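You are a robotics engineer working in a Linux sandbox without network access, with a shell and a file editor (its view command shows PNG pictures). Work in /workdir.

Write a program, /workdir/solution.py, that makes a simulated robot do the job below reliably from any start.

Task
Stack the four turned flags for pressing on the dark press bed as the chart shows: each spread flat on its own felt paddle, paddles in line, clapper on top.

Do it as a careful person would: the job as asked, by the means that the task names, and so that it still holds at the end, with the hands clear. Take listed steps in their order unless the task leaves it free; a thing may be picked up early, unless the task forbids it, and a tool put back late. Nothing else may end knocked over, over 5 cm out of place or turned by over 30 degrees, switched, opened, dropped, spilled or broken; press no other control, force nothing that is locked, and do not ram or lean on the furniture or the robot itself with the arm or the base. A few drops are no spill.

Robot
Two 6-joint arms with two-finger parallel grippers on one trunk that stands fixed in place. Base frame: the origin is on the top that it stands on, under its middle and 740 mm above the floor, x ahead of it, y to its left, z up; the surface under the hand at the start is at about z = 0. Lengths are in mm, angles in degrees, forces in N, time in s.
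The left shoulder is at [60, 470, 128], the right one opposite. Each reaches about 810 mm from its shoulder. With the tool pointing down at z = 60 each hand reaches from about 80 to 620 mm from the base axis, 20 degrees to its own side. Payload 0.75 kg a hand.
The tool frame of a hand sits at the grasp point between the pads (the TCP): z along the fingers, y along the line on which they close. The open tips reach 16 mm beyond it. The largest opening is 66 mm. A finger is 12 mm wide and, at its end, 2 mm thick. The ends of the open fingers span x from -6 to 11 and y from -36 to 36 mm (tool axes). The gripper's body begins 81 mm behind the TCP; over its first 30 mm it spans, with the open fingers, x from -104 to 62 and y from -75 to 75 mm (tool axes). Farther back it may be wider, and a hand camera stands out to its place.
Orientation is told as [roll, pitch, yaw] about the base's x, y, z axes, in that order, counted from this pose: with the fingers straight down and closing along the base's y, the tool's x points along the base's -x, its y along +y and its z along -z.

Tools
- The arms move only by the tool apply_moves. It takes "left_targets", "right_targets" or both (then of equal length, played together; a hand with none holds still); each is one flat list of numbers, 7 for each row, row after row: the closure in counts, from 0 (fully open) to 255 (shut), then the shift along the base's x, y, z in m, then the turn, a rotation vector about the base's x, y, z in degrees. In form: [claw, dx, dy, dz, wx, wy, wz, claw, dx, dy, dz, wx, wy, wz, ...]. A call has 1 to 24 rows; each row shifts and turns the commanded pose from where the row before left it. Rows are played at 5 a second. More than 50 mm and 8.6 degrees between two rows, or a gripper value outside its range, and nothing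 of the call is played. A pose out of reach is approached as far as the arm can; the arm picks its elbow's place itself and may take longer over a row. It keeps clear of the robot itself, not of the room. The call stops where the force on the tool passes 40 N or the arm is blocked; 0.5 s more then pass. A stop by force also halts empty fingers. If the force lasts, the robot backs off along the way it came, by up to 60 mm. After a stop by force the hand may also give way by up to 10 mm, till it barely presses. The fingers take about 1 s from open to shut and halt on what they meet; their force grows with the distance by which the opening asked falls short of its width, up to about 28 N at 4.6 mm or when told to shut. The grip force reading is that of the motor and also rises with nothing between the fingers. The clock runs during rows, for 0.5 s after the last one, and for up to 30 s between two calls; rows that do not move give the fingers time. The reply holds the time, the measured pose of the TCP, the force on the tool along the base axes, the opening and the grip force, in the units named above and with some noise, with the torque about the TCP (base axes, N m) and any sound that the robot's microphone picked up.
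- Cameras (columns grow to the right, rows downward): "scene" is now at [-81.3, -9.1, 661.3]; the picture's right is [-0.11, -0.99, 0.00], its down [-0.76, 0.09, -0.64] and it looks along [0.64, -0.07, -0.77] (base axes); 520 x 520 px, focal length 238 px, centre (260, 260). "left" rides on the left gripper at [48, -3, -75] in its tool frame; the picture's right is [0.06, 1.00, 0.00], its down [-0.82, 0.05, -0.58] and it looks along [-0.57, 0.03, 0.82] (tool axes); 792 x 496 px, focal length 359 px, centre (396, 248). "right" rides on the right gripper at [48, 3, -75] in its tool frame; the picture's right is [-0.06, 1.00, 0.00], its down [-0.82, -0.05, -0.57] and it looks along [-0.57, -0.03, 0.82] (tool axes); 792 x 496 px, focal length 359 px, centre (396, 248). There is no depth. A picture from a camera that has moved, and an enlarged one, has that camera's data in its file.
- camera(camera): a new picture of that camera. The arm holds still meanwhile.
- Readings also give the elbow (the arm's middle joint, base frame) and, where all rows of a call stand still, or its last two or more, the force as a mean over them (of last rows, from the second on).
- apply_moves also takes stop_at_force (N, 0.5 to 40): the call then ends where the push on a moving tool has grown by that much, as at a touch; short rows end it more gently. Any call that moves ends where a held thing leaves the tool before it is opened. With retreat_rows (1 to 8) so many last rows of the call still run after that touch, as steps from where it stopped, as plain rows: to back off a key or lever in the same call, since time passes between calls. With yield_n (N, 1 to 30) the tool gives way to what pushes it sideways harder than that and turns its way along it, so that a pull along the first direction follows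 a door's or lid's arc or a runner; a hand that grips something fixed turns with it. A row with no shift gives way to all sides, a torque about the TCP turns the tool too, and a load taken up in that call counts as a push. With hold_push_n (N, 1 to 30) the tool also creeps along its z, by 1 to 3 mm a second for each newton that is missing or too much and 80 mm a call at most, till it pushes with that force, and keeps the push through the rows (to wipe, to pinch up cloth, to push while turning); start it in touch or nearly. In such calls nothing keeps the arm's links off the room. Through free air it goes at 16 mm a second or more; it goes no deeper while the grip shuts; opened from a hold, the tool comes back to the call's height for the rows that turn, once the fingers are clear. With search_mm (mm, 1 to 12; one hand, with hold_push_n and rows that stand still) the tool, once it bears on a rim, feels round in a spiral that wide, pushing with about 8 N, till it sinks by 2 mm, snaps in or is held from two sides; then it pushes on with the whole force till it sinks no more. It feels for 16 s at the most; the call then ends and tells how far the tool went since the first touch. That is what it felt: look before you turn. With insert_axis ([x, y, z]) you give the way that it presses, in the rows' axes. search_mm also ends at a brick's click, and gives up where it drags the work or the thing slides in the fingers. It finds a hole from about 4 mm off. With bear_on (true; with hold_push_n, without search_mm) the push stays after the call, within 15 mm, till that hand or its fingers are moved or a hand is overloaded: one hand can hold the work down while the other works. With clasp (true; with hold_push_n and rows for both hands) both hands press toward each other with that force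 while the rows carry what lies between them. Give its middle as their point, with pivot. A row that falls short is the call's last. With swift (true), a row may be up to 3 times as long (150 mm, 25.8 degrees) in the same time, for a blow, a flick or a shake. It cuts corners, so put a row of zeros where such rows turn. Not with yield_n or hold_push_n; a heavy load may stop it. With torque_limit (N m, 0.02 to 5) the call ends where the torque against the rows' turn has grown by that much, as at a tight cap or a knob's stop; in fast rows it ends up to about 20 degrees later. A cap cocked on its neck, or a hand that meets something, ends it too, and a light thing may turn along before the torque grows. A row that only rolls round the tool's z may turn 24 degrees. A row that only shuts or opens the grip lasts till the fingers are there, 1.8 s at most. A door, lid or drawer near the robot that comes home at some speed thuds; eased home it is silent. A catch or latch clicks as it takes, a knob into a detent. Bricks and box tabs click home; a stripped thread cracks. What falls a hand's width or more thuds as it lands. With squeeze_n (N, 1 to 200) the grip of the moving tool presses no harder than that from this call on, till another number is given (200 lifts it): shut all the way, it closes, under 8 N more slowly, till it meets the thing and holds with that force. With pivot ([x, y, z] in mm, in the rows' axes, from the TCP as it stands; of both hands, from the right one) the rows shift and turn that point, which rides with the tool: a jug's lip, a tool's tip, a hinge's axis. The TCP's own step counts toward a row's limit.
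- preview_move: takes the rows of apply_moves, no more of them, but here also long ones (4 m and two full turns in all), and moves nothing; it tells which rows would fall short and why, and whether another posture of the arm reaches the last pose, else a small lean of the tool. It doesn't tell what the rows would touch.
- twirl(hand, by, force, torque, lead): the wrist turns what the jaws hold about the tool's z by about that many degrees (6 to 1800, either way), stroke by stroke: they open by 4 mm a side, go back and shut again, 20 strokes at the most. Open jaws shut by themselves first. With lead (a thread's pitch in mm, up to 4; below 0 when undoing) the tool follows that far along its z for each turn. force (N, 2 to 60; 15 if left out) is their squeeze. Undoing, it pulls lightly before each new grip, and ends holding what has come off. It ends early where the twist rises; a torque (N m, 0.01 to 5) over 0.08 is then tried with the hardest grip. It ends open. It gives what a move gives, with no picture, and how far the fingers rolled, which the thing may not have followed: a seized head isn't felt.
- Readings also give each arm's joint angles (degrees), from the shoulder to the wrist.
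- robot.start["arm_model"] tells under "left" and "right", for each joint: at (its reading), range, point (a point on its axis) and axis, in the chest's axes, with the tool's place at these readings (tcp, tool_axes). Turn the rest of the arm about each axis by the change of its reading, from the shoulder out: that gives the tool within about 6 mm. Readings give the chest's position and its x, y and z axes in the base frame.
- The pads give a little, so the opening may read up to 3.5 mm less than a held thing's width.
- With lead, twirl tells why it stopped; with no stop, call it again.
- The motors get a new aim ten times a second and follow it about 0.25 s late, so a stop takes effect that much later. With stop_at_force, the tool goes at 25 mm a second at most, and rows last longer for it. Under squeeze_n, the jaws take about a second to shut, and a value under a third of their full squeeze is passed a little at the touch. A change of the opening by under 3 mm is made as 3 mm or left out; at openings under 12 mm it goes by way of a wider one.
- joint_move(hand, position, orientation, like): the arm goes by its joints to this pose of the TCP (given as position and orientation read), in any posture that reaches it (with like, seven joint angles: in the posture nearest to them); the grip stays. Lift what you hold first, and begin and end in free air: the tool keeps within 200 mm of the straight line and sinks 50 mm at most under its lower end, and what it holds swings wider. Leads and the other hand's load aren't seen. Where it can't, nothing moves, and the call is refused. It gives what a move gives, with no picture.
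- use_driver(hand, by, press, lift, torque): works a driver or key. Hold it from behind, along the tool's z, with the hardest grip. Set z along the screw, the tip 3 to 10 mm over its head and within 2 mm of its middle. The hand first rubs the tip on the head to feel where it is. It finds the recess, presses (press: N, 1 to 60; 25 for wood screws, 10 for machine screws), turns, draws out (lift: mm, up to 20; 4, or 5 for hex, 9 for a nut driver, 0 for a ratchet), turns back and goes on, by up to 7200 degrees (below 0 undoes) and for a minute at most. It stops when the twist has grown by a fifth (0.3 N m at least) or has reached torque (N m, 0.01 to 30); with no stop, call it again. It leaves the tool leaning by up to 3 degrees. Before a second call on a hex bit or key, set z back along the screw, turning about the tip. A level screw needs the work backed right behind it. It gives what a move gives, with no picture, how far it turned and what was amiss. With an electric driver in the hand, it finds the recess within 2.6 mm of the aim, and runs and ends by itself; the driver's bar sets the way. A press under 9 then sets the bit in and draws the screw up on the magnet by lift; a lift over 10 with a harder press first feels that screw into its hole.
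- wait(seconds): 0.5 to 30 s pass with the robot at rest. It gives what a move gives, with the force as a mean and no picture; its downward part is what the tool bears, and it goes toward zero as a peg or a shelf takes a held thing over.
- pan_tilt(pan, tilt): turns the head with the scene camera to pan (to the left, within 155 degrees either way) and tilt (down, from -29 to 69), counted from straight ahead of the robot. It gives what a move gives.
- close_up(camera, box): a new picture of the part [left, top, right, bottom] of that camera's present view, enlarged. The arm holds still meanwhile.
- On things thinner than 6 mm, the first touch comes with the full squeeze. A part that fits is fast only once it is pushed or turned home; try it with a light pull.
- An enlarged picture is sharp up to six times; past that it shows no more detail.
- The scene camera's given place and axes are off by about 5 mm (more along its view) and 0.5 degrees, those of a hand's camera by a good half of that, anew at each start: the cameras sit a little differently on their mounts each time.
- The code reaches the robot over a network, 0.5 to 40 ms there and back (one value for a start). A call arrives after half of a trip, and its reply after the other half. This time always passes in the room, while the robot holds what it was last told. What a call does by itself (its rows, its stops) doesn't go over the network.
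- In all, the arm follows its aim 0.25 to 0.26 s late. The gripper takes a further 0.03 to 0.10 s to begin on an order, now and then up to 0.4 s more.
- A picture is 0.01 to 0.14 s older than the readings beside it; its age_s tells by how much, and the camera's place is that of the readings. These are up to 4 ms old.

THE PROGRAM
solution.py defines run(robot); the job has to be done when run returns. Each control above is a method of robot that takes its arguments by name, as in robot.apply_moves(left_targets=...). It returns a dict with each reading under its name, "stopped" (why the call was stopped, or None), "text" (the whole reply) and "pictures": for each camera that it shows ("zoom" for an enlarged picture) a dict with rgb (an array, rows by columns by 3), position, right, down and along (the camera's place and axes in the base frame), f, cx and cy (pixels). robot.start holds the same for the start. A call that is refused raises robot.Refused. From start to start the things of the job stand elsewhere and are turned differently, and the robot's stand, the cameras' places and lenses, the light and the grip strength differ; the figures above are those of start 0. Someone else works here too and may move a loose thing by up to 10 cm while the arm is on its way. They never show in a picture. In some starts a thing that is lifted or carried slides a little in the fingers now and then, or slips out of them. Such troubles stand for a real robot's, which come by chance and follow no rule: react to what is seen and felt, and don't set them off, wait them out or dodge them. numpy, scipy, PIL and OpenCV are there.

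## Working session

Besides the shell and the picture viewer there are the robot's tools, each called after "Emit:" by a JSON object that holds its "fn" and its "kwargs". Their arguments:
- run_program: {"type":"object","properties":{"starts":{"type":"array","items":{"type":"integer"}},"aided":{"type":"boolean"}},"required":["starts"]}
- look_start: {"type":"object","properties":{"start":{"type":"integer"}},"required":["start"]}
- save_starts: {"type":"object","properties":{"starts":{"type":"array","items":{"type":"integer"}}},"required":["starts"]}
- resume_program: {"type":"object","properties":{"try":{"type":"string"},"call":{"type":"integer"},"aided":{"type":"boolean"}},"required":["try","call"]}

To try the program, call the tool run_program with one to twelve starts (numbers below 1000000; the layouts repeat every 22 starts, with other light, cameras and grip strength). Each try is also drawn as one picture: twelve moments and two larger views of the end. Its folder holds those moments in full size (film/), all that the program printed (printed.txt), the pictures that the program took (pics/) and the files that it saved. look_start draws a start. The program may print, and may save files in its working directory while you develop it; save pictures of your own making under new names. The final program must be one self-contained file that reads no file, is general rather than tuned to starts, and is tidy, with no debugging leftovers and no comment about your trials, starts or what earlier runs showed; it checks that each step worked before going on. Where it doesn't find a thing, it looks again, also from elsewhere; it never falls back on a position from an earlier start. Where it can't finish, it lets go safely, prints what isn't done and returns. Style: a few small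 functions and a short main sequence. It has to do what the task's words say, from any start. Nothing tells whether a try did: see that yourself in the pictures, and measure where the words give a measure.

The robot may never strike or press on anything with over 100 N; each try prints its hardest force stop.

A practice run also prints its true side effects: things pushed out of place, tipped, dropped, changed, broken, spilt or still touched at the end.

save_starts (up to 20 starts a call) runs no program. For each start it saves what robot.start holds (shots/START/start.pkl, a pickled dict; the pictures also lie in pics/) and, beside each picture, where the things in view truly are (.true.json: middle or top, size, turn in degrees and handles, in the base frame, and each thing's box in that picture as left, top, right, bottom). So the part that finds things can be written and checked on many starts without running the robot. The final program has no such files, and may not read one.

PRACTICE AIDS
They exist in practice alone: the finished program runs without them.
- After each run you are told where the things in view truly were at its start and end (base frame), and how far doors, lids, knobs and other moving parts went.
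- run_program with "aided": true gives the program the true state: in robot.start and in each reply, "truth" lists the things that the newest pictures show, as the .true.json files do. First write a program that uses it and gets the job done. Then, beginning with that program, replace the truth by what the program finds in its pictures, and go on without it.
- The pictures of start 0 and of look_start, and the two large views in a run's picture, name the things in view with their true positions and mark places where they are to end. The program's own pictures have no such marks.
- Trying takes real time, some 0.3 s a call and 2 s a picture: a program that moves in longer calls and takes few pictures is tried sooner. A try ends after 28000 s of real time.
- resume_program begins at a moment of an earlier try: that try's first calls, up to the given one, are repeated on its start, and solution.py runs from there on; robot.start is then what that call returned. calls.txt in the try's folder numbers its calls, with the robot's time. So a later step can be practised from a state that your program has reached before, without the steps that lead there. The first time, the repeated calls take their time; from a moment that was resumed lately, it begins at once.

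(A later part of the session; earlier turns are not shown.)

```bash
cd /workdir && cat src/e_task.py
```

```text
# ---------------------------------------------------------------- choosing how to take things

HOLDS = {"paddle": (-82, 3, 30), "clapper": (0, 36, 26)}   # the fingertips' x and z on it, its width there
PINCH = 30                                                 # the opening that gathers a fold of a flag
PINCHES = [pose(10, yaw=turn) @ TIPS for turn in (90, -90)]
COMFORT = (5, 5, 26, 5, 5, 4)                              # how far plans stay from the joints' limits
POSTS = ((60, 470, 82), (60, -470, 82), (0, 10, 60))       # the robot's own columns: x, y, radius
GUARD = np.array([(62 * np.cos(angle), 100 * np.sin(angle), 40) for angle in np.radians(range(0, 360, 15))]
                 + [(50 * np.cos(angle), 50 * np.sin(angle), 0) for angle in np.radians(range(0, 360, 30))])
SPOTS = [*product(range(200, 400, 20), range(-100, 101, 20), [12]),    # where to put a thing aside: board, table
         *product(range(200, 400, 20), range(-500, -399, 20), [0])]
MOST_PUSH = 42                                             # the bed has to stay within 50 of its place


def in_room(cell, hand, points):
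    """Whether the hand with these points of it stays off the wall, the chart and the robot's own columns."""
    points = apply(hand, points)
    x, y, z = apply(inv(cell.board.pose), points).T
    return y.max() < 530 and (x - z / 5 < np.where(abs(y) < 260, 185, 290)).all() and all(
        norm(part[:, :2] - post[:2], axis=1).min() > post[2] - spare
        for post in POSTS for part, spare in ((apply(hand, GUARD), 0), (points, 22)))


def hand_points(gap):
    parts = moving_parts(gap)
    blends = [share * parts[:, None] + (1 - share) * parts[:, :, None] for share in (0.2, 0.4)]
    return np.vstack([np.reshape(blends, (-1, 3)), BODY])


def has_room(cell, thing, hand, gap):
    """Whether the hand, at work on a thing, touches nothing else."""
    points = apply(hand, hand_points(gap))
    return in_room(cell, hand, hand_points(gap)) and (points[:, 2] > ground(cell.besides(thing), points, margin=4)[0] - 3).all()


def fits(cell, thing, where, margin):
    """Whether the thing, put there, would keep a margin to the others."""
    there = Thing(thing.kind, where, thing.shape)
    neighbours = [other for other in cell.besides(thing) if other not in cell.riders(thing)
                  and other.place[2] + max((box[3] for box in other.shape.boxes), default=2) > where[2, 3] + 4]
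    return all(np.min(one.distance(other.rim), initial=99) > margin
               for neighbour in neighbours for one, other in ((there, neighbour), (neighbour, there)))


def carrying(cell, thing, start, goal):
    """A thing's poses over start and goal, high enough to pass over what lies between."""
    height = max(cell.height_along(start, goal, 100, thing), start[2, 3]) + (28 if thing.kind in HOLDS else 82)
    return [raised(where, height - where[2, 3]) for where in (start, goal)]


def effort(cell, arm, thing, start, grip, goal):
    """How awkward it is for an arm to take a thing by this grip from start to goal; inf if it can't."""
    gap = HOLDS[thing.kind][2] + 24 if thing.kind in HOLDS else PINCH
    hands = [where @ grip for where in (start, goal, *carrying(cell, thing, start, goal))]
    joints = [arm.joints_for(hand, COMFORT) for hand in hands + [hand @ pose(z=HOVER) for hand in hands[:2]]]
    if any(one is None for one in joints) or not all(has_room(cell, thing, hand, gap) for hand in hands[:2]):
        return np.inf
    if max(arm.elbow(one)[1] for one in joints) > ELBOW_ROOM - 6:
        return np.inf
    if any(norm(between(hand, failed) * (1, 1, 0.2, 3, 3, 1)) < 20 for hand in hands for failed in arm.no_go):
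        return np.inf
    path = arm.line(joints[2], hands[3], pivot=inv(grip)[:3, 3])
    points = np.vstack([BODY, apply(inv(grip), thing.shape.rim)])
    if path is None or not all(in_room(cell, arm.pose_at(one), points) for one in path):
        return np.inf
    return len(path) + tilt(grip) - grip[0, 0]


def grips(thing, lean):
    """The hand's poses on a thing in which it can take it, leaning by so much."""
    if thing.kind in PRINTS:
        return PINCHES
    x, z, _ = HOLDS[thing.kind]
    tips = pose(x - lean / 5 * (thing.kind == "paddle"), 0, z + lean / 15)
    return [tips @ pose(yaw=turn, pitch=pitch) @ TIPS for turn, pitch in product((0, 180), {lean, -lean})]


def best_way(cell, arm, thing, start, goals):
    """The easiest grip and goal for an arm, or None."""
    for lean in (0, 12, 24, 35) if thing.kind in HOLDS else [0]:
        ways = list(product(grips(thing, lean), goals))
        efforts = [effort(cell, arm, thing, start, *way) for way in ways]
        if min(efforts) < np.inf:
            return ways[np.argmin(efforts)]
    return None


def plan_aside(cell, thing, goals):
    """Arm, grip and goal to move a thing to a free place from which the right arm gets it to its seat, or None."""
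    arms = [arm for arm in (cell.left, cell.right) if best_way(cell, arm, thing, thing.pose, [thing.pose])]
    spots = [(*spot, yaw) for spot in SPOTS for yaw in (0, 90, -90, 180)] if arms and thing.kind in HOLDS else []
    for x, y, z, yaw in sorted(spots, key=lambda spot: np.hypot(spot[0] - 60, 470 + abs(spot[1])) + abs(spot[3]) / 3):
        spot = pose(x, y, z, yaw) @ pose(-HOLDS[thing.kind][0])
        if (cell.board.distance(spot[:3, 3])[0] < -50 or z == 0) and fits(cell, thing, spot, 15):
            for arm in arms:
                way = best_way(cell, arm, thing, thing.pose, [spot])
                if way and best_way(cell, cell.right, thing, spot, goals):
                    return arm, *way
    return None


def lies_free(cell, thing, where):
    """Whether the thing, slid there, would be well supported and apart from the others."""
    rim = apply(where, thing.shape.rim)
    if thing.kind in HOLDS:
        return cell.board.distance(where[:3, 3])[0] < -25 and fits(cell, thing, where, 4)
    apart = all(norm(rim[:, None] - other.rim, axis=2).min() > 8 for other in cell.loose if other is not thing)
    return apart and np.ptp(ground(cell.things, rim, margin=12)[0]) < 1 and has_room(cell, thing, where @ PINCHES[0], PINCH + 20)


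def plan_slide(cell, thing):
    """Arm, touch and goal to slide a thing that can't be taken where it lies to the nearest place where it can."""
    if thing.kind in PRINTS:
        points = thing.shape.rim[::3] * 0.7
        points = points[np.argsort(-cell.bed.distance(apply(thing.pose, points))[0])[:3]]
    else:
        points = [(x, 0, 10.7 if thing.kind == "paddle" else 56) for x in (0, 30, -30)]
        points = [point for point in points if cell.board.distance(apply(thing.pose, point))[0] < -20]
    touches = [pose(*point, turn) @ TIPS for point in points for turn in range(0, 360, 30)]
    for distance, angle in product(range(10, 111, 10), range(0, 360, 15)):
        enough, goal = (pose(*apply(pose(yaw=angle), (way, 0, 0))) @ thing.pose for way in (distance, distance + 12))
        for arm in (cell.right, cell.left) if lies_free(cell, thing, goal) else ():
            if all(best_way(cell, arm, thing, where, [where]) for where in (enough, goal)):
                efforts = [effort(cell, arm, thing, thing.pose, touch, goal) for touch in touches]
                if np.isfinite(efforts).any():
                    return arm, touches[np.isfinite(efforts).argmax()], goal
    raise Trouble(f"no hand can get at the {thing.kind}")


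# ---------------------------------------------------------------- handling

def take_hold(arm, thing, grip, least_gap, most_gap):
    if not least_gap < arm.gap < most_gap:
        raise Trouble(f"the fingers didn't get hold of the {thing.kind}")
    held = inv(thing.pose) @ arm.pose
    if thing.kind in HOLDS:    # the pads have drawn it in line
        held = frame(held[:3, 3] * (1, 0, 1), grip[:3, :3])
    arm.load, arm.origin, arm.grip, arm.first_grip = thing, thing.pose, held, held


def check_load(cell, arm):
    if not arm.holding:
        raise Trouble(f"the {arm.load.kind} has slipped out of the fingers")
    cell.look(arm)


def carry(cell, arm, goal):
    """Lift the load and take it over a goal."""
    start, end = carrying(cell, arm.load, arm.pose @ inv(arm.grip), goal)
    arm.move(start @ arm.grip, 15)
    check_load(cell, arm)
    arm.move(end @ arm.grip, 20, pivot=inv(arm.grip)[:3, 3])


def lift_off(arm):
    arm.move(arm.pose @ pose(z=60), 15)
    arm.fingers(WIDEST)


def let_go(arm):
    """Open the fingers just enough, and lift them off."""
    arm.fingers(HOLDS[arm.load.kind][2] + 20 if arm.load and arm.load.kind in HOLDS else max(PINCH, arm.opening))
    arm.load = None
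    lift_off(arm)


def set_down(cell, arm, goal):
    """Carry the load to a goal, given as a function, and leave it there. A flag lands tip first."""
    thing = arm.load
    carry(cell, arm, goal() @ pose(-65 * (thing.kind in PRINTS)))
    check_load(cell, arm)
    if thing.kind in PRINTS:
        arm.move(goal() @ pose(6, z=20) @ arm.grip, 8, within=2.5)
        arm.follow(raised(goal(), 9) @ arm.grip, 4)
    else:
        arm.move(raised(goal(), 14) @ arm.grip, 8, within=1.5)
        check_load(cell, arm)
        arm.touch_down(raised(goal(), -2) @ arm.grip, 2)
    cell.put(thing, arm.origin, goal())
    let_go(arm)
    cell.locate(arm, thing)


def move_rigid(cell, arm, thing, grip, goal):
    """Pick up a paddle or the clapper and set it down at a goal."""
    width = HOLDS[thing.kind][2]
    if cell.approach(arm, thing, grip):
        arm.fingers(width + 24)
        arm.move(thing.pose @ grip, 10, within=2)
        arm.fingers(0)
        take_hold(arm, thing, grip, width - 5, width + 5)
        set_down(cell, arm, goal)


def set_fingertips(cell, arm, thing, touch, opening, force):
    """Set the fingertips down on a thing; False if it turns out to have moved."""
    if not cell.approach(arm, thing, touch):
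        return False
    arm.fingers(opening)
    arm.touch_down(thing.pose @ touch, force)
    return True


def move_flag(cell, arm, flag, grip, goal):
    """Pinch up a fold of a flag and lay the flag down at a goal."""
    if set_fingertips(cell, arm, flag, grip, PINCH, 5):
        cell.pinched.add(flag.kind)
        arm.opening, flag.shape = 0, CREASED[flag.kind]
        arm.press(5, 5, squeeze_n=8)
        take_hold(arm, flag, grip, 0.8, 10)
        set_down(cell, arm, goal)


def smooth(cell, flag):
    """Set the fingertips lightly on both sides of a flag's crease, and draw it apart."""
    arm, way = cell.right, best_way(cell, cell.right, flag, flag.pose, [flag.pose])
    if way and set_fingertips(cell, arm, flag, way[0], 20, 2):
        arm.fingers(38)
        lift_off(arm)
        cell.locate(arm, flag)


def slide(cell, arm, thing, touch, goal):
    """Slide a thing to a goal under the fingertips."""
    opening, force = (0, 3) if thing.kind in PRINTS else (44, 5)
    if set_fingertips(cell, arm, thing, touch, opening, force):
        arm.follow(goal @ inv(thing.pose) @ arm.pose, 6, hold_push_n=force)
        cell.put(thing, thing.pose, goal)
        lift_off(arm)
        cell.locate(arm, thing)


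def pat_down(cell, arm, paddle):
    """Press on a paddle that the crease of the flag below still holds up."""
    touch = min((pose(15, 0, 10.7, turn) @ TIPS for turn in range(0, 360, 90)),
                key=lambda one: effort(cell, arm, paddle, paddle.pose, one, paddle.pose))
    if set_fingertips(cell, arm, paddle, touch, PINCH, 6):
        arm.press(6, 10)
        lift_off(arm)
        cell.locate(arm, paddle)


def shift_bed(cell):
    """Push the bed a little farther onto the board if it might tip, or if it lies over flags."""
    arm, bed = cell.right, cell.bed
    free = [flag for flag in cell.loose if flag.kind in PRINTS and has_room(cell, flag, flag.pose @ PINCHES[0], PINCH)]
    if len(free) == 4 and cell.board.distance(bed.place)[0] < -30:
        return
    inward = cell.board.place - bed.place
    turn = max(range(0, 360, 90), key=lambda yaw: (bed.pose @ pose(yaw=yaw))[:3, 0] @ inward)
    push = 0
    while push + cell.bed_pushed < MOST_PUSH and fits(cell, bed, bed.pose @ pose(yaw=turn) @ pose(push + 2), 2):
        push += 2
    if push < 10:
        return
    if not cell.approach(arm, bed, pose(yaw=turn) @ pose(-120, z=8) @ TIPS):
        raise Trouble("the bed is not where it seemed to be")
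    start = bed.pose
    lean = pose(pitch=-22) @ TIPS    # fingertips first: the fingers' backs would wedge the bed down
    side = pose(*bed.place[:2], 20, heading(bed.pose) + turn) @ pose(-100)
    arm.move(side @ pose(-20, z=20) @ lean, 10, pivot=(0, 0, -16))
    arm.move(side @ pose(-15) @ lean, 10, within=2)
    cell.bed_pushed += push
    arm.move(side @ pose(push, z=4) @ lean, 6)
    arm.move(side @ pose(push - 30, z=14) @ lean, 10)
    let_go(arm)
    cell.survey()
    if norm(bed.place - start[:3, 3]) < push / 2:
        cell.bed_pushed -= push / 2
        raise Trouble("the bed didn't give way")


# ---------------------------------------------------------------- the job

TRIES = 16
LAYERS = [kind for flag in CHART_ORDER for kind in ("paddle", flag)] + ["clapper"]


def seat(cell, kind, turn=0):
    """Where the next layer belongs: flags in the middle of the felt, the rest in line with what is below."""
    offset = pose(9, z=24) if cell.top is cell.bed else pose(13, z=10.7) if kind in PRINTS else pose(z=13)
    return cell.top.pose @ offset @ pose(yaw=turn)


def seats(cell, kind):
    return [seat(cell, kind, turn) for turn in ((0, 180) if kind == "clapper" else (0,))]


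def misfit(cell, thing):
    """How far a thing is from its seat along and about each axis, in shares of what is allowed."""
    shift, turn = ((14, 8), 20) if thing.kind in PRINTS else ((12, 12), 6) if cell.top is cell.bed else ((6, 5), 4)
    errors = [abs(between(np.eye(4), inv(where) @ thing.pose)) for where in seats(cell, thing.kind)]
    return min(errors, key=norm) / (*shift, 3, 2.5, 2.5, turn)


def untidy(cell):
    """Whether a layer has shifted under the top one, and it is still worth restacking."""
    return cell.put_aside < 5 and cell.juts_out()


def clear_away(cell, thing):
    """Put a paddle or the clapper aside, to get at what is below it."""
    if not (plan := plan_aside(cell, thing, [thing.pose])):
        raise Trouble(f"there is no room to put the {thing.kind} aside")
    cell.put_aside += 1
    move_rigid(cell, plan[0], thing, plan[1], lambda: plan[2])


def bring(cell, thing):
    """Take one step that gets a thing nearer to its seat."""
    goals, off, below = seats(cell, thing.kind), misfit(cell, thing), cell.top
    if below.distance(thing.place)[0] < -20 and thing.place[2] < goals[0][2, 3] - 7:
        raise Trouble("the stack is lower than it was")
    if thing.kind == "paddle" and cell.stack and off[[0, 1, 5]].max() < min(off[2:5].max(), 2.5) and off.max() < 3.5:
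        pat_down(cell, cell.right, thing)
    elif way := best_way(cell, cell.right, thing, thing.pose, goals):
        move, offset = move_flag if thing.kind in PRINTS else move_rigid, inv(below.pose) @ way[1]
        move(cell, cell.right, thing, way[0], lambda: below.pose @ offset)
    elif plan := plan_aside(cell, thing, goals):
        move_rigid(cell, plan[0], thing, plan[1], lambda: plan[2])
        if not cell.in_place(cell.overview(), below) or untidy(cell):
            raise Trouble("the stack is not as it was left")
    else:
        arm, touch, goal = plan_slide(cell, thing)
        slide(cell, arm, thing, touch, goal)


def inspect(cell, thing):
    """Look from close by at a thing on the stack."""
    cell.travel(cell.right, seat(cell, thing.kind) @ pose(-70, z=110))
    cell.right.fingers(WIDEST)
    cell.locate(cell.right, thing)


def settle(cell, thing):
    """Bring a thing to its seat, until a look shows that it sits there."""
    for attempt in range(8):
        if misfit(cell, thing).max() < max(1, attempt / 4):
            return
        bring(cell, thing)
    raise Trouble(f"the {thing.kind} doesn't come to sit on the stack")


def flatten(cell, flag):
    """Smooth a flag that lies rucked on its paddle; lay it anew if that doesn't help."""
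    for remedy, least in ((smooth, 85), (smooth, 84), (bring, 80), (smooth, 84), (None, 80)):
        if laid_length(cell.last_view, flag, cell.top) < least:
            if not remedy:
                return print(f"The {flag.kind} flag doesn't come to lie quite flat.")
            remedy(cell, flag)
            settle(cell, flag)


def choose(cell, kind):
    """The thing for the next layer: a paddle that bears the next flag, or else the nearest bare one."""
    upcoming, place = LAYERS[len(cell.stack):][:2], seat(cell, kind)[:3, 3]
    return min(cell.seek(kind), key=lambda thing: norm(thing.place - place) + sum(
        -2000 if flag.kind in upcoming else 2000 for flag in cell.riders(thing)))


def add_layer(cell, kind):
    thing = choose(cell, kind)
    if misfit(cell, thing).max() < 3:
        inspect(cell, thing)
    settle(cell, thing)
    if kind in PRINTS:
        flatten(cell, thing)
    cell.loose.remove(thing)
    cell.stack.append(thing)
    if untidy(cell):
        raise Trouble("something juts out of the stack")


def obstruction(cell):
    """The uppermost thing that has to come off the bed before stacking can go on, or None."""
    heap = [thing for thing in cell.loose if thing.kind in HOLDS and thing.place[2] > cell.top.place[2] + 6
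            and cell.top.distance(thing.place)[0] < 30]
    if not heap:
        return cell.top if untidy(cell) else None
    kind = LAYERS[len(cell.stack)]
    return None if kind in HOLDS and heap == [choose(cell, kind)] else max(heap, key=lambda thing: thing.place[2])


def make_safe(cell, arm):
    """Put back what the hand still holds, and lift the hand clear."""
    origin = arm.origin
    try:
        if arm.load and arm.holding:
            set_down(cell, arm, lambda: origin)
    except Trouble as trouble:
        print("While putting back:", trouble)
        if arm.load and arm.holding:
            load = arm.pose @ inv(arm.grip)
            arm.touch_down(raised(arm.pose, cell.height_along(load, load, 30, arm.load) - load[2, 3]), 2)
    if arm.pose[2, 3] < 220:
        let_go(arm)


def run(robot):
    cell = Cell(robot)
    for tries_left in reversed(range(TRIES)):
        try:
            for arm in (cell.left, cell.right):
                make_safe(cell, arm)
            cell.survey()
            if not tries_left or len(cell.stack) == len(LAYERS) and not untidy(cell):
                break
            if thing := obstruction(cell):
                clear_away(cell, thing)
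                continue
            if not cell.stack:
                shift_bed(cell)
            for kind in LAYERS[len(cell.stack):]:
                add_layer(cell, kind)
        except (Trouble, robot.Refused) as trouble:
            print("Looking again:", trouble)
    if missing := LAYERS[len(cell.stack):]:
        print("Not stacked:", ", ".join(missing))
    else:
        print("A paddle is out of line." if cell.juts_out() else "The stack is complete.")
```

```bash
cd /workdir && cat src/a_geometry.py src/b_vision.py
```

```text
"""Stack four flags for pressing as the chart shows: paddle, flag, ..., clapper.

Lengths are in mm and angles in degrees. A pose is a 4 x 4 matrix in the base frame.
A hand's pose has z pointing back along the fingers and y along their closing line.
"""
from itertools import product

import cv2
import numpy as np
from numpy.linalg import inv, norm
from scipy.linalg import block_diag

CHART_ORDER = ("deer", "holly", "star", "forest")


class Trouble(Exception):
    """A step did not work out; look again before going on."""


# ---------------------------------------------------------------- geometry

def rotation(vector):
    return cv2.Rodrigues(np.radians(np.asarray(vector, float)))[0]


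def frame(position, axes):
    result = np.eye(4)
    result[:3, :3], result[:3, 3] = axes, position
    return result


def pose(x=0, y=0, z=0, yaw=0, pitch=0, roll=0):
    return frame((x, y, z), rotation((0, 0, yaw)) @ rotation((0, pitch, 0)) @ rotation((roll, 0, 0)))


def nudged(start, twist):
    """The pose shifted by twist[:3] and turned about its own origin by twist[3:]."""
    return frame(start[:3, 3] + twist[:3], rotation(twist[3:]) @ start[:3, :3])


def between(start, end):
    """The twist that takes one pose to another."""
    turn = cv2.Rodrigues(end[:3, :3] @ start[:3, :3].T)[0].ravel()
    return np.r_[end[:3, 3] - start[:3, 3], np.degrees(turn)]


def spread(*twist):
    """The doubt (a covariance) about a pose that may be wrong by about this twist."""
    return np.diag(np.square(twist))


def apply(transform, points):
    return np.asarray(points) @ transform[:3, :3].T + transform[:3, 3]


def raised(start, by):
    return pose(z=by) @ start


def heading(of):
    return np.degrees(np.arctan2(of[1, 0], of[0, 0]))


def tilt(of):
    return np.degrees(np.arccos(min(of[2, 2], 1)))


def wrapped(angle, period=360):
    return (angle + period / 2) % period - period / 2


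# ---------------------------------------------------------------- the things

# Colours as (log red/blue, log red/green, log brightness), counted from the table top's.
COLOUR_GAIN = np.array([1.0, 1.5, 0.45])
COLOURS = {name: COLOUR_GAIN * value for name, value in dict(
    table=(0, 0, 0), board=(-0.6, -0.26, -0.04), bed=(0.04, 0.12, -0.4), wood=(0, 0, 0.15),
    felt=(-0.42, -0.15, -0.25), clapper=(0.23, 0.12, -0.3), deer=(-0.07, -0.07, -0.47),
    holly=(0.75, 1, -0.84), star=(-0.27, -0.11, 0.23), forest=(-0.25, -0.19, -0.85)).items()}


class Shape:
    """Outline and bulk of one kind of thing, in a frame at the middle of its underside.

    edges: (start, end, height seen from outside, from inside, colour inside, outside or None)
    boxes: (least x, greatest x, half width, height, colour on top)
    give: how far the true edges may be from these
    """

    def __init__(self, edges, boxes, yaws, give=1):
        self.edges, self.boxes, self.yaws, self.give = edges, boxes, yaws, give
        self.lines = []
        for start, end, *_ in edges:
            along = np.subtract(end, start)
            points = np.linspace(start, end, int(norm(along) / 4) + 1)
            self.lines.append((np.c_[points, np.zeros(len(points))],
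                               np.array([along[1], -along[0], 0]) / norm(along)))
        self.rim = np.vstack([points for points, _ in self.lines])


def sides(back, front, half, trim, which, *looks):
    """Edges of a rectangle, short of its corners: front, left, back, right."""
    ends = {"f": ((front, trim - half), (front, half - trim)), "l": ((front - trim, half), (back + trim, half)),
            "b": ((back, half - trim), (back, trim - half)), "r": ((back + trim, -half), (front - trim, -half))}
    return [(*ends[side], *looks) for side in which]


def flag_shape(colour, crease=0):
    """A pennant, shortened by what the crease of a pinch takes up."""
    side = np.array([[-62, 1.8], [-5, 23.4], [25, 34.8], [30, 36.7]]) + np.outer((1, 1, -1, -1), (crease / 2, 0))
    side, base = side if crease else side[[0, 3]], 33.3 - crease / 2
    ends = [((base, -34), (base, 34)), *zip(side[1:], side), *zip(side * (1, -1), side[1:] * (1, -1))]
    return Shape([(*pair, 1, 1, colour, None) for pair in ends], [], range(0, 360, 5), 1 + crease / 4)


FELT_EDGES = sides(-66, 66, 42.2, 5, "lr", 13, 10.7, "felt", "wood") + sides(-66, 66, 42.2, 5, "bf", 10.7, 9, "felt", "wood")
SHAPES = {
    "board": Shape(sides(-160, 160, 380, 5, "flbr", 12, 12, "board", None),
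                   [(-160, 160, 380, 12, "board")], range(-12, 13)),
    "bed": Shape(sides(-93.5, 93.5, 93.5, 8, "flbr", 3.5, 22.5, "bed", None),
                 [(-95, 95, 95, 24, "bed")], range(-45, 45, 3)),
    "felt": Shape(FELT_EDGES[:3], [], []),
    "paddle": Shape(FELT_EDGES + sides(-67.5, 67.5, 49.7, 8, "lr", 0.5, 13, "wood", None)
                    + sides(-103.5, -67.5, 15, 5, "lbr", 0, 10, "wood", None),
                    [(-67.5, 67.5, 50, 13, "felt"), (-103.5, -67.5, 15, 10, "wood")], range(0, 360, 5)),
    "clapper": Shape(sides(-51, 51, 46, 8, "flbr", 2, 27, "clapper", None),
                     [(-52, 52, 47, 30, "clapper"), (-42, 42, 13, 56, "clapper")], range(0, 180, 5)),
    **{name: flag_shape(name) for name in CHART_ORDER}}
CREASED = {name: flag_shape(name, 11) for name in CHART_ORDER}    # flags that have been pinched
ROOMY_PADDLE = Shape(FELT_EDGES, [(-77, 77, 59, 13, "felt"), (-113, -67, 24, 13, "wood")], [])

KNOWN = spread(1.5, 1.5, 0.5, 0.3, 0.3, 0.8)
FLAT = spread(5, 5, 0.5, 0.3, 0.3, 4)
FREE = spread(5, 5, 3, 4, 4, 4)
STEADY = spread(*[0.1] * 6)


class Thing:
    def __init__(self, kind, where, shape=None):
        self.kind, self.shape, self.pose = kind, shape or SHAPES[kind], where
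        self.matched = self.shown = 0

    @property
    def place(self):
        return self.pose[:3, 3]

    @property
    def rim(self):
        return apply(self.pose, self.shape.rim)

    @property
    def confirmed(self):
        """Whether the last picture showed its outline where it was expected."""
        return self.matched >= max(10, 0.55 * self.shown)

    def distance(self, points):
        """How far outside its footprint the points lie, for each of its boxes."""
        x, y, _ = np.moveaxis(apply(inv(self.pose), points), -1, 0)
        return [np.maximum(np.maximum(back - x, x - front), abs(y) - half)
                for back, front, half, *_ in self.shape.boxes]

    def hides(self, eye, points):
        eye, points = apply(inv(self.pose), eye), apply(inv(self.pose), points)
        hidden, ray = np.zeros(points.shape[:-1], bool), points - eye + 1e-6
        short = 1 - 6 / norm(ray, axis=-1)
        for back, front, half, height, _ in self.shape.boxes:
            one = (np.array([back - 1, -half - 1, 1]) - eye) / ray
            other = (np.array([front + 1, half + 1, height]) - eye) / ray
            hidden |= np.minimum(one, other).max(-1) < np.minimum(np.maximum(one, other).min(-1), short)
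        return hidden


def ground(things, points, below=np.inf, margin=0):
    """Height and colour of the top surface at the points, of things that stand below a height."""
    height = np.zeros(np.shape(points)[:-1])
    colour = np.zeros(np.shape(points))
    for thing in things:
        if thing.place[2] < below:
            for box, distance in zip(thing.shape.boxes, thing.distance(points)):
                over = (distance < margin) & (thing.place[2] + box[3] > height)
                height = np.where(over, thing.place[2] + box[3], height)
                colour = np.where(over[..., None], COLOURS[box[4]], colour)
    return height, colour


# ---------------------------------------------------------------- pictures

class View:
    """A picture, taken by a camera that is mounted on some carrier."""

    def __init__(self, picture, carrier, mount):
        self.carrier, self.mount = carrier, mount
        self.focus, self.centre = picture["f"], np.array([picture["cx"], picture["cy"]]) - 0.5
        logs = np.log(cv2.GaussianBlur(picture["rgb"].astype(np.float32), (0, 0), 1) + 12)
        red, green, blue = np.moveaxis(logs, -1, 0)
        self.colours = (np.dstack([red - blue, red - green, logs.mean(2)]) * COLOUR_GAIN).astype(np.float32)
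        self.clear = np.pad(np.ones(np.subtract(red.shape, 6), np.float32), 3)

    @property
    def camera(self):
        return self.carrier @ self.mount

    @property
    def eye(self):
        return self.camera[:3, 3]

    def project(self, points):
        local = apply(inv(self.camera), points)
        return self.centre + self.focus * local[..., :2] / np.maximum(local[..., 2:], 1)

    def mask(self, points):
        outline = cv2.convexHull(self.project(points).astype(np.int32))
        cv2.fillConvexPoly(self.clear, outline, 0)
        cv2.polylines(self.clear, [outline], True, 0, 6)

    def shows(self, points, things):
        shown = sample(cv2.erode(self.clear, np.ones((7, 7))), self.project(points)) > 0.99
        for thing in things:
            shown &= ~thing.hides(self.eye, points)
        return shown


def grid(where, half_length, half_width, pitch):
    """Points that cover a rectangle in the plane of a pose."""
    x, y = np.meshgrid(np.arange(-half_length, half_length + 1, pitch), np.arange(-half_width, half_width + 1, pitch))
    return apply(where, np.dstack([x, y, 0 * x]))


def patches(marked):
    """The marked cells of a grid without specks, numbered by the patch that they belong to."""
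    return cv2.connectedComponents(cv2.morphologyEx(np.uint8(marked), cv2.MORPH_OPEN, np.ones((3, 3))))[1]


def camera_pose(picture):
    axes = np.c_[picture["right"], picture["down"], picture["along"]]
    left, _, right = np.linalg.svd(axes)
    return frame(picture["position"], left @ right)


def sample(image, pixels):
    grid = np.atleast_2d(pixels[..., 0]).astype(np.float32), np.atleast_2d(pixels[..., 1]).astype(np.float32)
    return cv2.remap(image, *grid, cv2.INTER_LINEAR).reshape(pixels.shape[:-1] + image.shape[2:])


def unit(vectors):
    return vectors / (norm(vectors, axis=-1, keepdims=True) + 1e-9)


def backdrop(view, things, points, level):
    """The colours seen past the points, of what lies no higher than a level."""
    height, rays = np.full(len(points), level), points - view.eye
    for _ in range(3):
        spots = view.eye + rays * ((height - view.eye[2]) / np.minimum(rays[:, 2], -1))[:, None]
        top, colours = ground(things, spots, level - 7)
        height = np.minimum(top, height)
    return colours


def outline(view, thing, things):
    """Points of a thing's edges that the view shows: places, outward normals, colour steps."""
    parts = []
    for (points, normal), (_, _, low, high, inside, outside) in zip(thing.shape.lines, thing.shape.edges):
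        points, normal = apply(thing.pose, points), thing.pose[:3, :3] @ normal
        points = points + thing.pose[:3, 2] * (low if (view.eye - points[0]) @ normal > 0 else high)
        beyond = COLOURS[outside] if outside else backdrop(view, things, points + 2 * normal, thing.place[2])
        parts.append(np.c_[points, np.broadcast_to(normal, points.shape),
                           np.broadcast_to(COLOURS[inside] - beyond, points.shape)])
    parts = np.vstack(parts)
    return parts[view.shows(parts[:, :3], [other for other in things if other is not thing])]


def edge_offsets(view, pixels, across, steps, reach):
    """How many pixels along `across` each expected colour step is found; nan if it is not."""
    span = np.arange(-int(reach.max()) - 3, int(reach.max()) + 4)
    lines = pixels[:, None] + span[:, None] * across[:, None]
    level = np.einsum("ijk,ik->ij", sample(view.colours, lines), unit(steps))
    level[sample(view.clear, lines) < 0.99] = np.nan
    drop = (level[:, :-4] + level[:, 1:-3] - level[:, 3:-1] - level[:, 4:]) / 2
    before, peak, after, span = drop[:, :-2], drop[:, 1:-1], drop[:, 2:], span[3:-3]
    plain = 0.35 * norm(steps, axis=1, keepdims=True).clip(0.2)
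    found = (peak > 0.3 * plain) & (peak >= before) & (peak > after) & (abs(span) <= reach[:, None])
    merit = np.where(found, np.minimum(peak / plain, 1 + peak / plain / 10) * (1.5 - abs(span) / reach[:, None] / 2), 0)
    best = np.arange(len(pixels)), merit.argmax(1)
    shift = 0.5 * (before - after)[best] / np.minimum((before - 2 * peak + after)[best], -1e-6)
    return np.where(found[best], span[best[1]] + shift, np.nan)


def fit(view, things, slack, camera_doubt=STEADY):
    """Fit the view's carrier and the things in `slack` to the edges in the picture.

    Returns the carrier's correction, what doubt remains about it, and the things' fitted poses.
    """
    doubt = block_diag(camera_doubt, *slack.values())
    prior, change = inv(doubt), np.zeros(len(doubt))
    carrier, copies = view.carrier, {thing: Thing(thing.kind, thing.pose, thing.shape) for thing in slack}
    scene = [copies.get(thing, thing) for thing in things]
    certainty = prior
    for width in (2.5, 2, 1.3, 0.8, 0.4, 0.2, 0.1):
        outlines = [outline(view, copy, scene) for copy in copies.values()]
        owner = np.repeat(np.arange(len(outlines)), [len(part) for part in outlines])
        points, normals, steps = np.hsplit(np.vstack(outlines), 3)
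        if not len(points):
            owner = close = np.zeros(0, int)
            break
        pixels = view.project(points)
        slope = np.stack([view.project(points + step) - pixels for step in np.eye(3)], -1)
        along = np.einsum("ijk,ik->ij", slope, np.cross(normals, (0, 0, 1)))
        across = unit(along[:, ::-1] * (1, -1))
        across *= np.sign(np.einsum("ijk,ik,ij->i", slope, normals, across))[:, None]
        pull = np.einsum("ij,ijk->ik", across, slope)
        rows = np.zeros((len(points), len(slack) + 1, 6))
        middles = np.array([copy.place for copy in copies.values()])[owner]
        rows[:, 0] = -np.c_[pull, np.radians(np.cross(points - view.carrier[:3, 3], pull))]
        rows[np.arange(len(points)), owner + 1] = np.c_[pull, np.radians(np.cross(points - middles, pull))]
        rows = rows.reshape(len(points), -1)
        give = np.array([thing.shape.give for thing in slack])[owner] * norm(pull, axis=1)
        reach = np.maximum(width * np.sqrt((rows @ doubt * rows).sum(1)), give - 1).clip(3, 60)
        offsets = edge_offsets(view, pixels, across, steps, reach)
        found, offsets, step = ~np.isnan(offsets), np.nan_to_num(offsets), np.zeros(len(doubt))
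        for _ in range(4):
            weights = 0.25 * found / (1 + (4 * (offsets - rows @ step) / reach) ** 2)
            certainty = rows.T * weights @ rows + prior
            step = np.linalg.solve(certainty, rows.T @ (weights * offsets) - prior @ change)
        close = found & (abs(offsets - rows @ step) < give.clip(1.3))
        change += step
        view.carrier = nudged(carrier, change[:6])
        for (thing, copy), twist in zip(copies.items(), change[6:].reshape(-1, 6)):
            copy.pose = nudged(thing.pose, twist)
    for index, thing in enumerate(slack):
        thing.matched, thing.shown = close[owner == index].sum(), (owner == index).sum()
    return change[:6], inv(certainty)[:6, :6], {thing: copy.pose for thing, copy in copies.items()}


def candidates(view, things, shape, height, area, count):
    """The poses in an area at which a shape's outline fits the view best."""
    pitch = 2.5
    pad = int(abs(shape.rim).max() * 1.5 / pitch)
    xs, ys = np.arange(*area[:2], pitch), np.arange(*area[2:], pitch)
    floor = np.dstack([*np.meshgrid(xs, ys, indexing="ij"), np.full((len(xs), len(ys)), height)])
    beneath, toward = ground(things, floor, height - 7)[1], (view.eye - floor).astype(np.float32)

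    def slopes(level, inside, outside):
        points = floor + (0, 0, level)
        colours = cv2.GaussianBlur(sample(view.colours, view.project(points)), (0, 0), 0.9)
        step = unit(COLOURS[inside] - (COLOURS[outside] if outside else beneath))
        slope = np.array([(part * step).sum(-1) for part in np.gradient(-colours, axis=(0, 1))])
        shown = cv2.erode(view.shows(points, things).astype(np.float32), np.ones((3, 3)))
        return np.float32([*slope / np.sqrt((slope ** 2).sum(0) + 0.025 ** 2), shown])

    layers = {key: slopes(*key) for key in {(level, *edge[4:]) for edge in shape.edges for level in edge[2:4]}}
    best, best_yaw = np.zeros((2, *floor.shape[:2]), np.float32)
    for yaw in shape.yaws:
        score, turned = np.zeros_like(best), pose(yaw=yaw)
        for (points, normal), (_, _, low, high, *colours) in zip(shape.lines, shape.edges):
            normal = np.float32(apply(turned, normal))
            x, y, shown = np.where(toward @ normal > 0, layers[low, *colours], layers[high, *colours])
            merit = np.pad(shown * ((x * normal[0] + y * normal[1]).clip(0) ** 3 - 0.3), pad)
            for i, j in np.round(apply(turned, points[::2])[:, :2] / pitch).astype(int) + pad:
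                score += merit[i:i + len(xs), j:j + len(ys)]
        best_yaw[score > best] = yaw
        best = np.maximum(best, score)
    poses = []
    for _ in range(count):
        i, j = np.unravel_index(best.argmax(), best.shape)
        if best[i, j] > 2:
            poses.append(pose(xs[i], ys[j], height, best_yaw[i, j]))
        cv2.circle(best, (int(j), int(i)), 16, 0, -1)
    return poses
```

```bash
cd /workdir && cat src/c_arm.py; cat dev/hook.py; cat tmp/reg.py; cat build.sh
```

```text
# ---------------------------------------------------------------- arms

JOINTS = [0, 1, 3, 4, 5, 6]                           # the joints that move, of the seven read
SAG = np.array([0, 1.0, 0.35, 0, 0, 0])               # how far gravity draws each past its aim
PLAY = np.array([0.12, 0.8, 0.4, 0.15, 0.18, 0.12])   # how far friction holds each back
JOINT_DOUBT = np.array([0.5, 0.6, 0.6, 2, 1.2, 3])    # how far a joint may be from its reading
DRIFT = np.array([3, 3, 2.5, 0.35, 0.35, 0.35])       # what that leaves unexplained, per 300 mm
ELBOW_ROOM = 513                                      # beyond this y an elbow is too near the side wall
WIDEST = 66
TIPS = pose(z=16)                                     # the hand, seen from between its fingertips
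FINGER = np.array([*product((-6, 5), (0, 3), [-16]), *product((-21, 22), (5.5, 38), [42])])
RACK = np.array([*product((-25, 28), (7, 60), (43, 60))])
BODY = np.array([*product((-62, 20, 104), (-75, 0, 75), [81]), *product((-70, -40), (-20, 20), [60])])


def moving_parts(gap):
    """The corners of both fingers and of the racks that carry them."""
    return np.array([(part + (0, gap / 2, 0)) * (1, side, 1) for part in (FINGER, RACK) for side in (-1, 1)])


def fingertip_error(picture, mount):
    """How far from their given place the open fingertips appear to the hand's camera."""
    view, brightness = View(picture, np.eye(4), mount), cv2.GaussianBlur(picture["rgb"], (0, 0), 0.8).max(2)
    corners, rays = np.array([[-6, -33, -16], [-6, 33, -16]]), []
    for side, (column, row) in zip((-1, 1), view.project(corners).astype(int) - (45, 35)):
        window = brightness[row:row + 95, column:column + 90]
        dark = np.uint8(window < min(0.45 * np.percentile(window, 85), 75))
        labels = cv2.connectedComponents(cv2.morphologyEx(dark, cv2.MORPH_OPEN, np.ones((2, 2))))[1]
        rows, columns = np.nonzero(labels == np.bincount(labels[labels > 0], minlength=1).argmax())
        tip = (rows + side * columns / 2).argmin()
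        rays.append(mount[:3, :3] @ [*((column + columns[tip], row + rows[tip]) - view.centre) / view.focus, 1])
    depths = np.linalg.lstsq(np.c_[-rays[0], rays[1]], corners[1] - corners[0], rcond=None)[0]
    return mount[:3, 3] + depths @ rays / 2 - corners.mean(0)


class Arm:
    """One arm: its kinematics, moves that allow for friction, and its true pose as seen."""

    def __init__(self, robot, side):
        self.robot, self.side = robot, side
        model, chest = robot.start["arm_model"][side], robot.start["chest position"]
        self.home, self.limits, self.axes, self.pivots = (
            np.array(model[key], float)[JOINTS] for key in ("at", "range", "axis", "point"))
        self.axes /= norm(self.axes, axis=1)[:, None]
        self.pivots += chest
        self.at_home = self.read_pose(robot.start)
        self.mount = inv(self.at_home) @ camera_pose(robot.start["pictures"][side])
        self.tip_errors = [fingertip_error(robot.start["pictures"][side], self.mount)]
        self.no_go = []                        # poses of which it has fallen short
        self.load = self.origin = None         # what it holds, and where that lay
        self.grip = self.first_grip = None     # the hand's pose on the load, now and when taken
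        self.opening, self.way = WIDEST, np.array([0, 1, 1, 0, 0, 0])
        self.error = np.zeros(12)    # of each joint, then of the hand as a twist
        self.doubt = self.first_doubt = spread(*JOINT_DOUBT, 5, 5, 5, 0.4, 0.4, 0.4)
        self.read(robot.start)
        self.forget_aim()

    def read_pose(self, reply):
        roll, pitch, yaw = reply[self.side + "_orientation"]
        return pose(*reply[self.side + "_position"], yaw, pitch, roll)

    def read(self, reply):
        self.joints = np.array(reply[self.side + "_joint angles"])[JOINTS]
        self.gap, self.squeeze = reply[self.side + "_finger_gap"], reply[self.side + "_finger_force"]
        self.support = reply[self.side + "_contact_force"][2]
        self.refine(self.read_pose(reply))

    def refine(self, hand):
        joints = self.solve(hand, self.joints)
        if abs(joints - self.joints).max() < 2:
            self.joints = joints

    @property
    def holding(self):
        return self.gap > 0.9 and self.squeeze > 1.2

    def forward(self, joints):
        """The hand's pose at these joint angles, and its twist for one degree of each."""
        chain, axes, pivots = np.eye(4), [], []
        for axis, pivot, angle in zip(self.axes, self.pivots, joints - self.home):
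            axes.append(chain[:3, :3] @ axis)
            pivots.append(apply(chain, pivot))
            turn = rotation(axis * angle)
            chain = chain @ frame(pivot - turn @ pivot, turn)
        hand = chain @ self.at_home
        return hand, np.c_[np.radians(np.cross(axes, hand[:3, 3] - pivots)), axes].T

    def elbow(self, joints):
        waist, shoulder = (rotation(axis * angle) for axis, angle in zip(self.axes, (joints - self.home)[:2]))
        return self.pivots[1] + waist @ shoulder @ (self.pivots[2] - self.pivots[1])

    def solve(self, hand, joints):
        for _ in range(15):
            now, jacobian = self.forward(joints)
            step = np.linalg.lstsq(jacobian, between(now, hand), rcond=None)[0]
            joints = joints + np.clip(step, -25, 25)
            if abs(step).max() < 0.01:
                return joints
        return np.full(6, np.nan)

    def pose_at(self, joints):
        """Where the hand truly is at these readings, going by what its camera has seen."""
        return nudged(self.forward(joints + self.error[:6])[0], self.error[6:])

    @property
    def pose(self):
        return self.pose_at(self.joints)

    def joints_for(self, hand, margin=(1, 1, 4, 1, 1, 1)):
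        """The readings at which the hand truly has this pose, or None if it is out of reach."""
        x, y, z = apply(hand, (0, 0, 200)) - self.pivots[1]
        if norm((x, y, z)) > 630:
            return None
        bearing = np.degrees(np.arctan2(y, x))
        waist, roll = self.axes[0, 2] * np.array([bearing, wrapped(bearing - heading(hand))])
        joints = self.solve(nudged(hand, -self.error[6:]), np.array([waist, 15, 80, 0, 85, roll])) - self.error[:6]
        joints[5] = wrapped(joints[5])
        inside = (joints > self.limits[:, 0] + margin) & (joints < self.limits[:, 1] - margin)
        return joints if inside.all() else None

    def view(self):
        picture = self.robot.camera(camera=self.side)["pictures"][self.side]
        self.refine(camera_pose(picture) @ inv(self.mount))
        if self.gap > WIDEST - 1:
            self.tip_errors.append(fingertip_error(picture, self.mount))
        errors = [error for error in self.tip_errors if norm(error) < 16] or [np.zeros(3)]
        view = View(picture, self.pose, pose(*-np.median(errors, 0)) @ self.mount)
        for part in moving_parts(self.gap):
            view.mask(apply(self.pose, part))
        return view

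    @property
    def error_effect(self):
        return np.c_[self.forward(self.joints)[1], np.eye(6)]

    @property
    def pose_doubt(self):
        return self.error_effect @ self.doubt @ self.error_effect.T

    def learn(self, correction, remaining):
        """Put a correction of the hand's pose down to errors of the joints (a Kalman step)."""
        gain = self.doubt @ self.error_effect.T @ inv(self.pose_doubt)
        self.doubt = self.doubt - gain @ (self.pose_doubt - remaining) @ gain.T
        self.error = self.error + gain @ correction

    def forget_aim(self):
        """Estimate the commanded joints anew, after the robot has changed them by itself."""
        self.aim = self.joints - SAG + PLAY * self.way

    def play(self, twists, **options):
        """Play rows of shifts and turns; a stop is trouble."""
        rows = [[round(255 * (1 - self.opening / WIDEST)), *twist[:3] / 1000, *twist[3:]] for twist in twists]
        for first in range(0, len(rows), 24):
            targets = {self.side + "_targets": np.ravel(rows[first:first + 24]).tolist()}
            reply = self.robot.apply_moves(**targets, **options)
            self.read(reply)
            if reply["stopped"]:
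                self.forget_aim()
                raise Trouble(f"the {self.side} arm was stopped: {reply['stopped']}")

    def line(self, start, hand, stride=30, pivot=(0, 0, 0)):
        """Joint angles that take a point of the hand along a straight line, gently at both ends.

        The hand turns about the vertical, so that a level load stays level.
        """
        goal = self.joints_for(hand)
        if goal is None:
            return None
        first, last = (self.forward(joints)[0] @ pose(*pivot) for joints in (start, goal))
        by_joints = self.axes[0, 2] * ((goal - start)[0] - (goal - start)[5])
        turn = by_joints + wrapped(heading(last) - heading(first) - by_joints)
        shift, lean = np.split(between(first, frame(last[:3, 3], rotation((0, 0, -turn)) @ last[:3, :3])), 2)
        count, path = int(max(norm(shift) / stride, norm([turn, *lean / 2]) / 5.5)) + 1, [start]
        for part in (1 - np.cos(np.linspace(0, np.pi, count + 1)[1:])) / 2:
            axes = rotation((0, 0, part * turn)) @ rotation(part * lean) @ first[:3, :3]
            path.append(self.solve(frame(first[:3, 3] + part * shift - axes @ pivot, axes), path[-1]))
            inside = (path[-1] > self.limits[:, 0] - 1) & (path[-1] < self.limits[:, 1] + 1)
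            if not inside.all() or self.elbow(path[-1])[1] > max(ELBOW_ROOM, self.elbow(start)[1] + 2):
                return None
        return path[1:]

    def follow(self, hand, stride, pivot=(0, 0, 0), **options):
        """Play a line to the pose, each joint aimed past its friction; returns the joints' miss."""
        path = self.line(self.joints, hand, stride, pivot)
        if path is None:
            raise Trouble(f"the {self.side} arm can't reach {hand[:3, 3].round()}")
        twists, last = [], self.joints
        for joints in path:
            moving = abs(joints - last) > 0.12
            self.way, last = np.where(moving, np.sign(joints - last), self.way), np.where(moving, joints, last)
            aim = np.where(moving, joints - SAG + PLAY * self.way, self.aim)
            twist, self.aim = between(self.forward(self.aim)[0], self.forward(aim)[0]), aim
            parts = int(max(norm(twist[:3]) / 49, norm(twist[3:]) / 8.5)) + 1
            twists += [twist / parts] * parts
        travelled = sum(norm(twist[:3]) / 300 + norm(twist[3:]) / 90 for twist in twists)
        self.doubt = self.doubt + travelled * spread(*np.zeros(6), *DRIFT)
        self.play(twists, **options)
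        return self.joints - path[-1]

    def move(self, hand, stride=30, within=12, pivot=(0, 0, 0)):
        """Go straight to the pose, and correct what is left down to about `within` mm."""
        for bearable in (35, 20, 20, 20):
            lag = self.follow(hand, stride, pivot)
            self.aim = self.aim + 0.6 * lag.clip(-1.5, 1.5)
            miss = between(self.pose, hand)
            miss = max(norm(miss[:3]), 2.5 * norm(miss[3:]))
            if miss > bearable:
                self.forget_aim()
                self.no_go.append(hand)
                raise Trouble(f"the {self.side} arm fell short of {hand[:3, 3].round()}")
            if miss < within:
                return

    def touch_down(self, hand, force):
        """Sink onto a pose in short steps until something bears the hand, then push steadily."""
        self.move(raised(hand, 11), 8, within=1.5)
        free = min(self.support, 5)
        for height in range(6, -11, -2):
            self.follow(raised(hand, height), 4)
            if self.support > max(free, 3) + 3:
                break
        self.press(force, 4)

    def press(self, force, rows, **options):
        """Hold a steady push on what is below."""
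        before = self.pose
        self.play([np.zeros(6)] * rows, hold_push_n=force, insert_axis=[0, 0, -1], **options)
        self.aim = self.solve(raised(self.forward(self.aim)[0], (self.pose - before)[2, 3]), self.aim)

    def fingers(self, opening):
        if opening != self.opening:
            self.opening = opening
            self.play([np.zeros(6)], squeeze_n=200)




import pickle
np.set_printoptions(precision=1,suppress=True,linewidth=200)
SYM=dict(bed=90,clapper=180,board=180)
def true_things(r):
    T=[]
    for t in r.get('truth',[]):
        c=np.array(t['centre'],float); nm=t['name']
        if 'paddle' in nm: o=Thing('paddle',pose(c[0],c[1],c[2]-7,t['yaw']+90)@pose(18))
        elif 'bed' in nm: o=Thing('bed',pose(c[0],c[1],c[2]-12,t['yaw']))
        elif 'board' in nm: o=Thing('board',pose(c[0],c[1],0,t['yaw']+90))
        elif 'clapper' in nm: o=Thing('clapper',pose(c[0],c[1],c[2]-28,t['yaw']+90))
        elif 'flag' in nm:
            C=np.array(t['own_corners'][:3]); m=C.mean(0); d=m-C[2]; o=Thing(nm.split()[1],pose(m[0],m[1],m[2]-1,np.degrees(np.arctan2(d[1],d[0]))))
        else: continue
        o.raw=t; T.append(o)
    return T
class Log:
    def __init__(s,robot): s.r=robot; s.start=robot.start; s.Refused=robot.Refused; s.log=[('start',{},robot.start)]; s.last=robot.start; s.f=open('dev.txt','w'); s.T=true_things(robot.start); s.looks=[]
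    def __getattr__(s,n):
        def f(**k):
            r=getattr(s.r,n)(**k); s.log.append((n,k,r)); s.last=r if 'time_s' in r else s.last
            if r.get('pictures'): s.T=true_things(r)
            if r.get('stopped') or r.get('sound'): s.say('!!',r.get('stopped'),r.get('sound'))
            return r
        return f
    def say(s,*a): print(len(s.log)-1,'t%.0f'%s.last['time_s'],*a,file=s.f,flush=True)
    def save(s): pickle.dump(s.log,open('log.pkl','wb')); pickle.dump(s.looks,open('looks.pkl','wb'))
def brief(p): return '(%.0f %.0f %.0f|%.0f t%.1f)'%(*p[:3,3],heading(p),tilt(p))
def versus(rb,t):
    O=[o for o in rb.T if o.kind==t.kind]
    if not O: return ''
    o=min(O,key=lambda o:norm(o.place-t.place)); e=t.place-o.place
    return 'err[%.0f %.0f %.0f|%.0f] T%s %s'%(*e,wrapped(heading(t.pose)-heading(o.pose),SYM.get(t.kind,360)),o.raw.get('tilt',''),o.raw.get('lies_open',''))
def wrap(owner,name,after=None,before=None):
    old=owner[name] if isinstance(owner,dict) else getattr(owner,name)
    def new(*a,**k):
        c=before(*a,**k) if before else None
        try: r=old(*a,**k)
        except Trouble as e: LOG.say('  xx',name,e); raise
        if after: after(c,r,*a,**k)
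        return r
    owner.__setitem__(name,new) if isinstance(owner,dict) else setattr(owner,name,new)
def keep(c,arm,view,target):
    LOG.looks.append(dict(call=len(LOG.log)-1,side=arm.side,carrier=view.carrier,mount=view.mount,gap=arm.gap,target=c.things.index(target) if target in c.things else None,things=[(t.kind,t.pose,t.matched,t.shown) for t in c.things]))
def looked(p,v,c,arm,target=None):
    target=target or arm.load; keep(c,arm,v,target); O=c.besides(target)
    LOG.say('  look',arm.side[0],between(p,arm.pose),'%d/%d'%(sum(t.matched for t in O),sum(t.shown for t in O)),*([target.kind,'%d/%d'%(target.matched,target.shown),brief(target.pose),versus(LOG,target)] if target else []))
wrap(Cell,'look',looked,lambda c,arm,target=None:arm.pose)
wrap(Cell,'survey',lambda p,r,c:LOG.say('survey stack',len(c.stack),*[t.kind[:3]+brief(t.pose) for t in c.things]))
wrap(Arm,'move',lambda n,r,a,h,*x,**k:LOG.say('    move',a.side[0],brief(h),'n%d'%(len(LOG.log)-n),between(a.pose,h),'F',np.array(LOG.last[a.side+'_contact_force']).round()),lambda *a,**k:len(LOG.log))
wrap(Arm,'press',lambda n,r,a,*x,**k:LOG.say('    press',brief(a.pose),'gap',a.gap,'F',LOG.last[a.side+'_contact_force']))
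wrap(Arm,'follow',lambda n,r,a,h,st,*x,**k:LOG.say('      step',brief(h),between(a.pose,h)[:3],'Fz',a.support) if st==4 else 0)
G=globals()
for nm in ('move_rigid','move_flag','slide'):
    wrap(G,nm,None,lambda c,arm,t,g,goal,nm=nm:LOG.say(nm,arm.side,t.kind,brief(t.pose),'grip',brief(g),'to',brief(goal() if callable(goal) else goal)))
wrap(G,'take_hold',lambda p,r,arm,*a:LOG.say('  hold gap',arm.gap))
wrap(G,'check_load',lambda p,r,c,arm:LOG.say('  grip change',between(p,arm.grip),'gap',arm.gap),lambda c,arm:arm.grip)
wrap(G,'add_layer',lambda p,r,c,kind:LOG.say('DONE',kind,len(c.stack)))
wrap(G,'pat_down',None,lambda c,a,t:LOG.say('pat_down'))
wrap(G,'inspect',None,lambda c,t:LOG.say('inspect',t.kind))
wrap(G,'shift_bed',lambda p,r,c:LOG.say('shift_bed',c.bed_pushed,brief(c.bed.pose)) if c.bed_pushed else 0)
wrap(G,'misfit',lambda p,r,c,t:LOG.say('  seated',r.max()<1,between(np.eye(4),inv(seat(c,t.kind))@t.pose)) if norm(t.place-c.top.place)<80 else 0)
def flagtruth(name):
    O=[t for t in LOG.T if t.kind==name]; P=[t for t in LOG.T if t.kind=='paddle']
    if not O or not P: return '?'
    o=O[0]; P=min(P,key=lambda t:norm(t.place-o.place+(0,0,13)))
    return '%s %s'%(apply(inv(P.pose),o.raw['own_corners'][:3]).round().astype(int).tolist(),o.raw['lies_open'])
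wrap(Cell,'locate',lambda p,r,c,arm,t:LOG.say('  RES',t.kind,flagtruth(t.kind),'%d/%d'%(t.matched,t.shown)) if t.kind in PRINTS and t.place[2]>30 else 0)
wrap(G,'smooth',None,lambda c,t:LOG.say('smooth',t.kind))
wrap(G,'clear_away',None,lambda c,t:LOG.say('clear_away',t.kind))
wrap(G,'laid_length',lambda p,r,v,f,pad:LOG.say('  length',f.kind,'%.0f'%r))
TRIES=9
_run=run
def run(robot):
    global LOG
    LOG=Log(robot)
    try: _run(LOG)
    except BaseException:
        import traceback; LOG.say(traceback.format_exc()); print('CRASH')
    finally:
        LOG.camera(camera='scene'); P=sorted([t for t in LOG.T if t.kind in('paddle','clapper')],key=lambda t:t.place[2])
        LOG.say('END',*['%s%s'%(t.kind[0],between(np.eye(4),inv(P[0].pose)@t.pose)[[0,1,2,5]].round().astype(int)) for t in P[1:]],*[n+flagtruth(n) for n in CHART_ORDER]); LOG.save()
# first surveys of recorded runs against the truth
exec(open('/workdir/tmp/common.py').read())
import os
os.environ['OMP_NUM_THREADS']='1'
R=sorted(sum([glob.glob(f'/workdir/runs/{p}*') for p in sys.argv[2:]],[]))[int(sys.argv[1])::2]
for d in R:
    r=d.split('/')[-1]; L=load(r)
    if L[0][2]['time_s']>1: continue
    c=Cell(Fake(L)); t=time.time(); c.survey(); z=[i for i,(n,_,_) in enumerate(L) if n=='close_up'][2]; T=truth(L,z+1)
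    bad=[]
    for x in c.things[1:]:
        if not any(o.kind==x.kind for o in T): bad.append(x.kind+'?'); continue
        e=cmp(x,T)
        if norm(e[:2])>24 or abs(e[3])>8: bad.append('%s%s'%(x.kind,e.round()))
    print(r[1:].replace('_start',':'),'miss',[k[:3] for k in('paddle','clapper',*CHART_ORDER) if c.missing(k)],*bad,end=' | ',flush=True)
#!/bin/sh
cd /workdir; cat src/a_geometry.py src/b_vision.py src/c_arm.py src/d_cell.py src/e_task.py "$@" > solution.py; python3 -m py_compile solution.py
```

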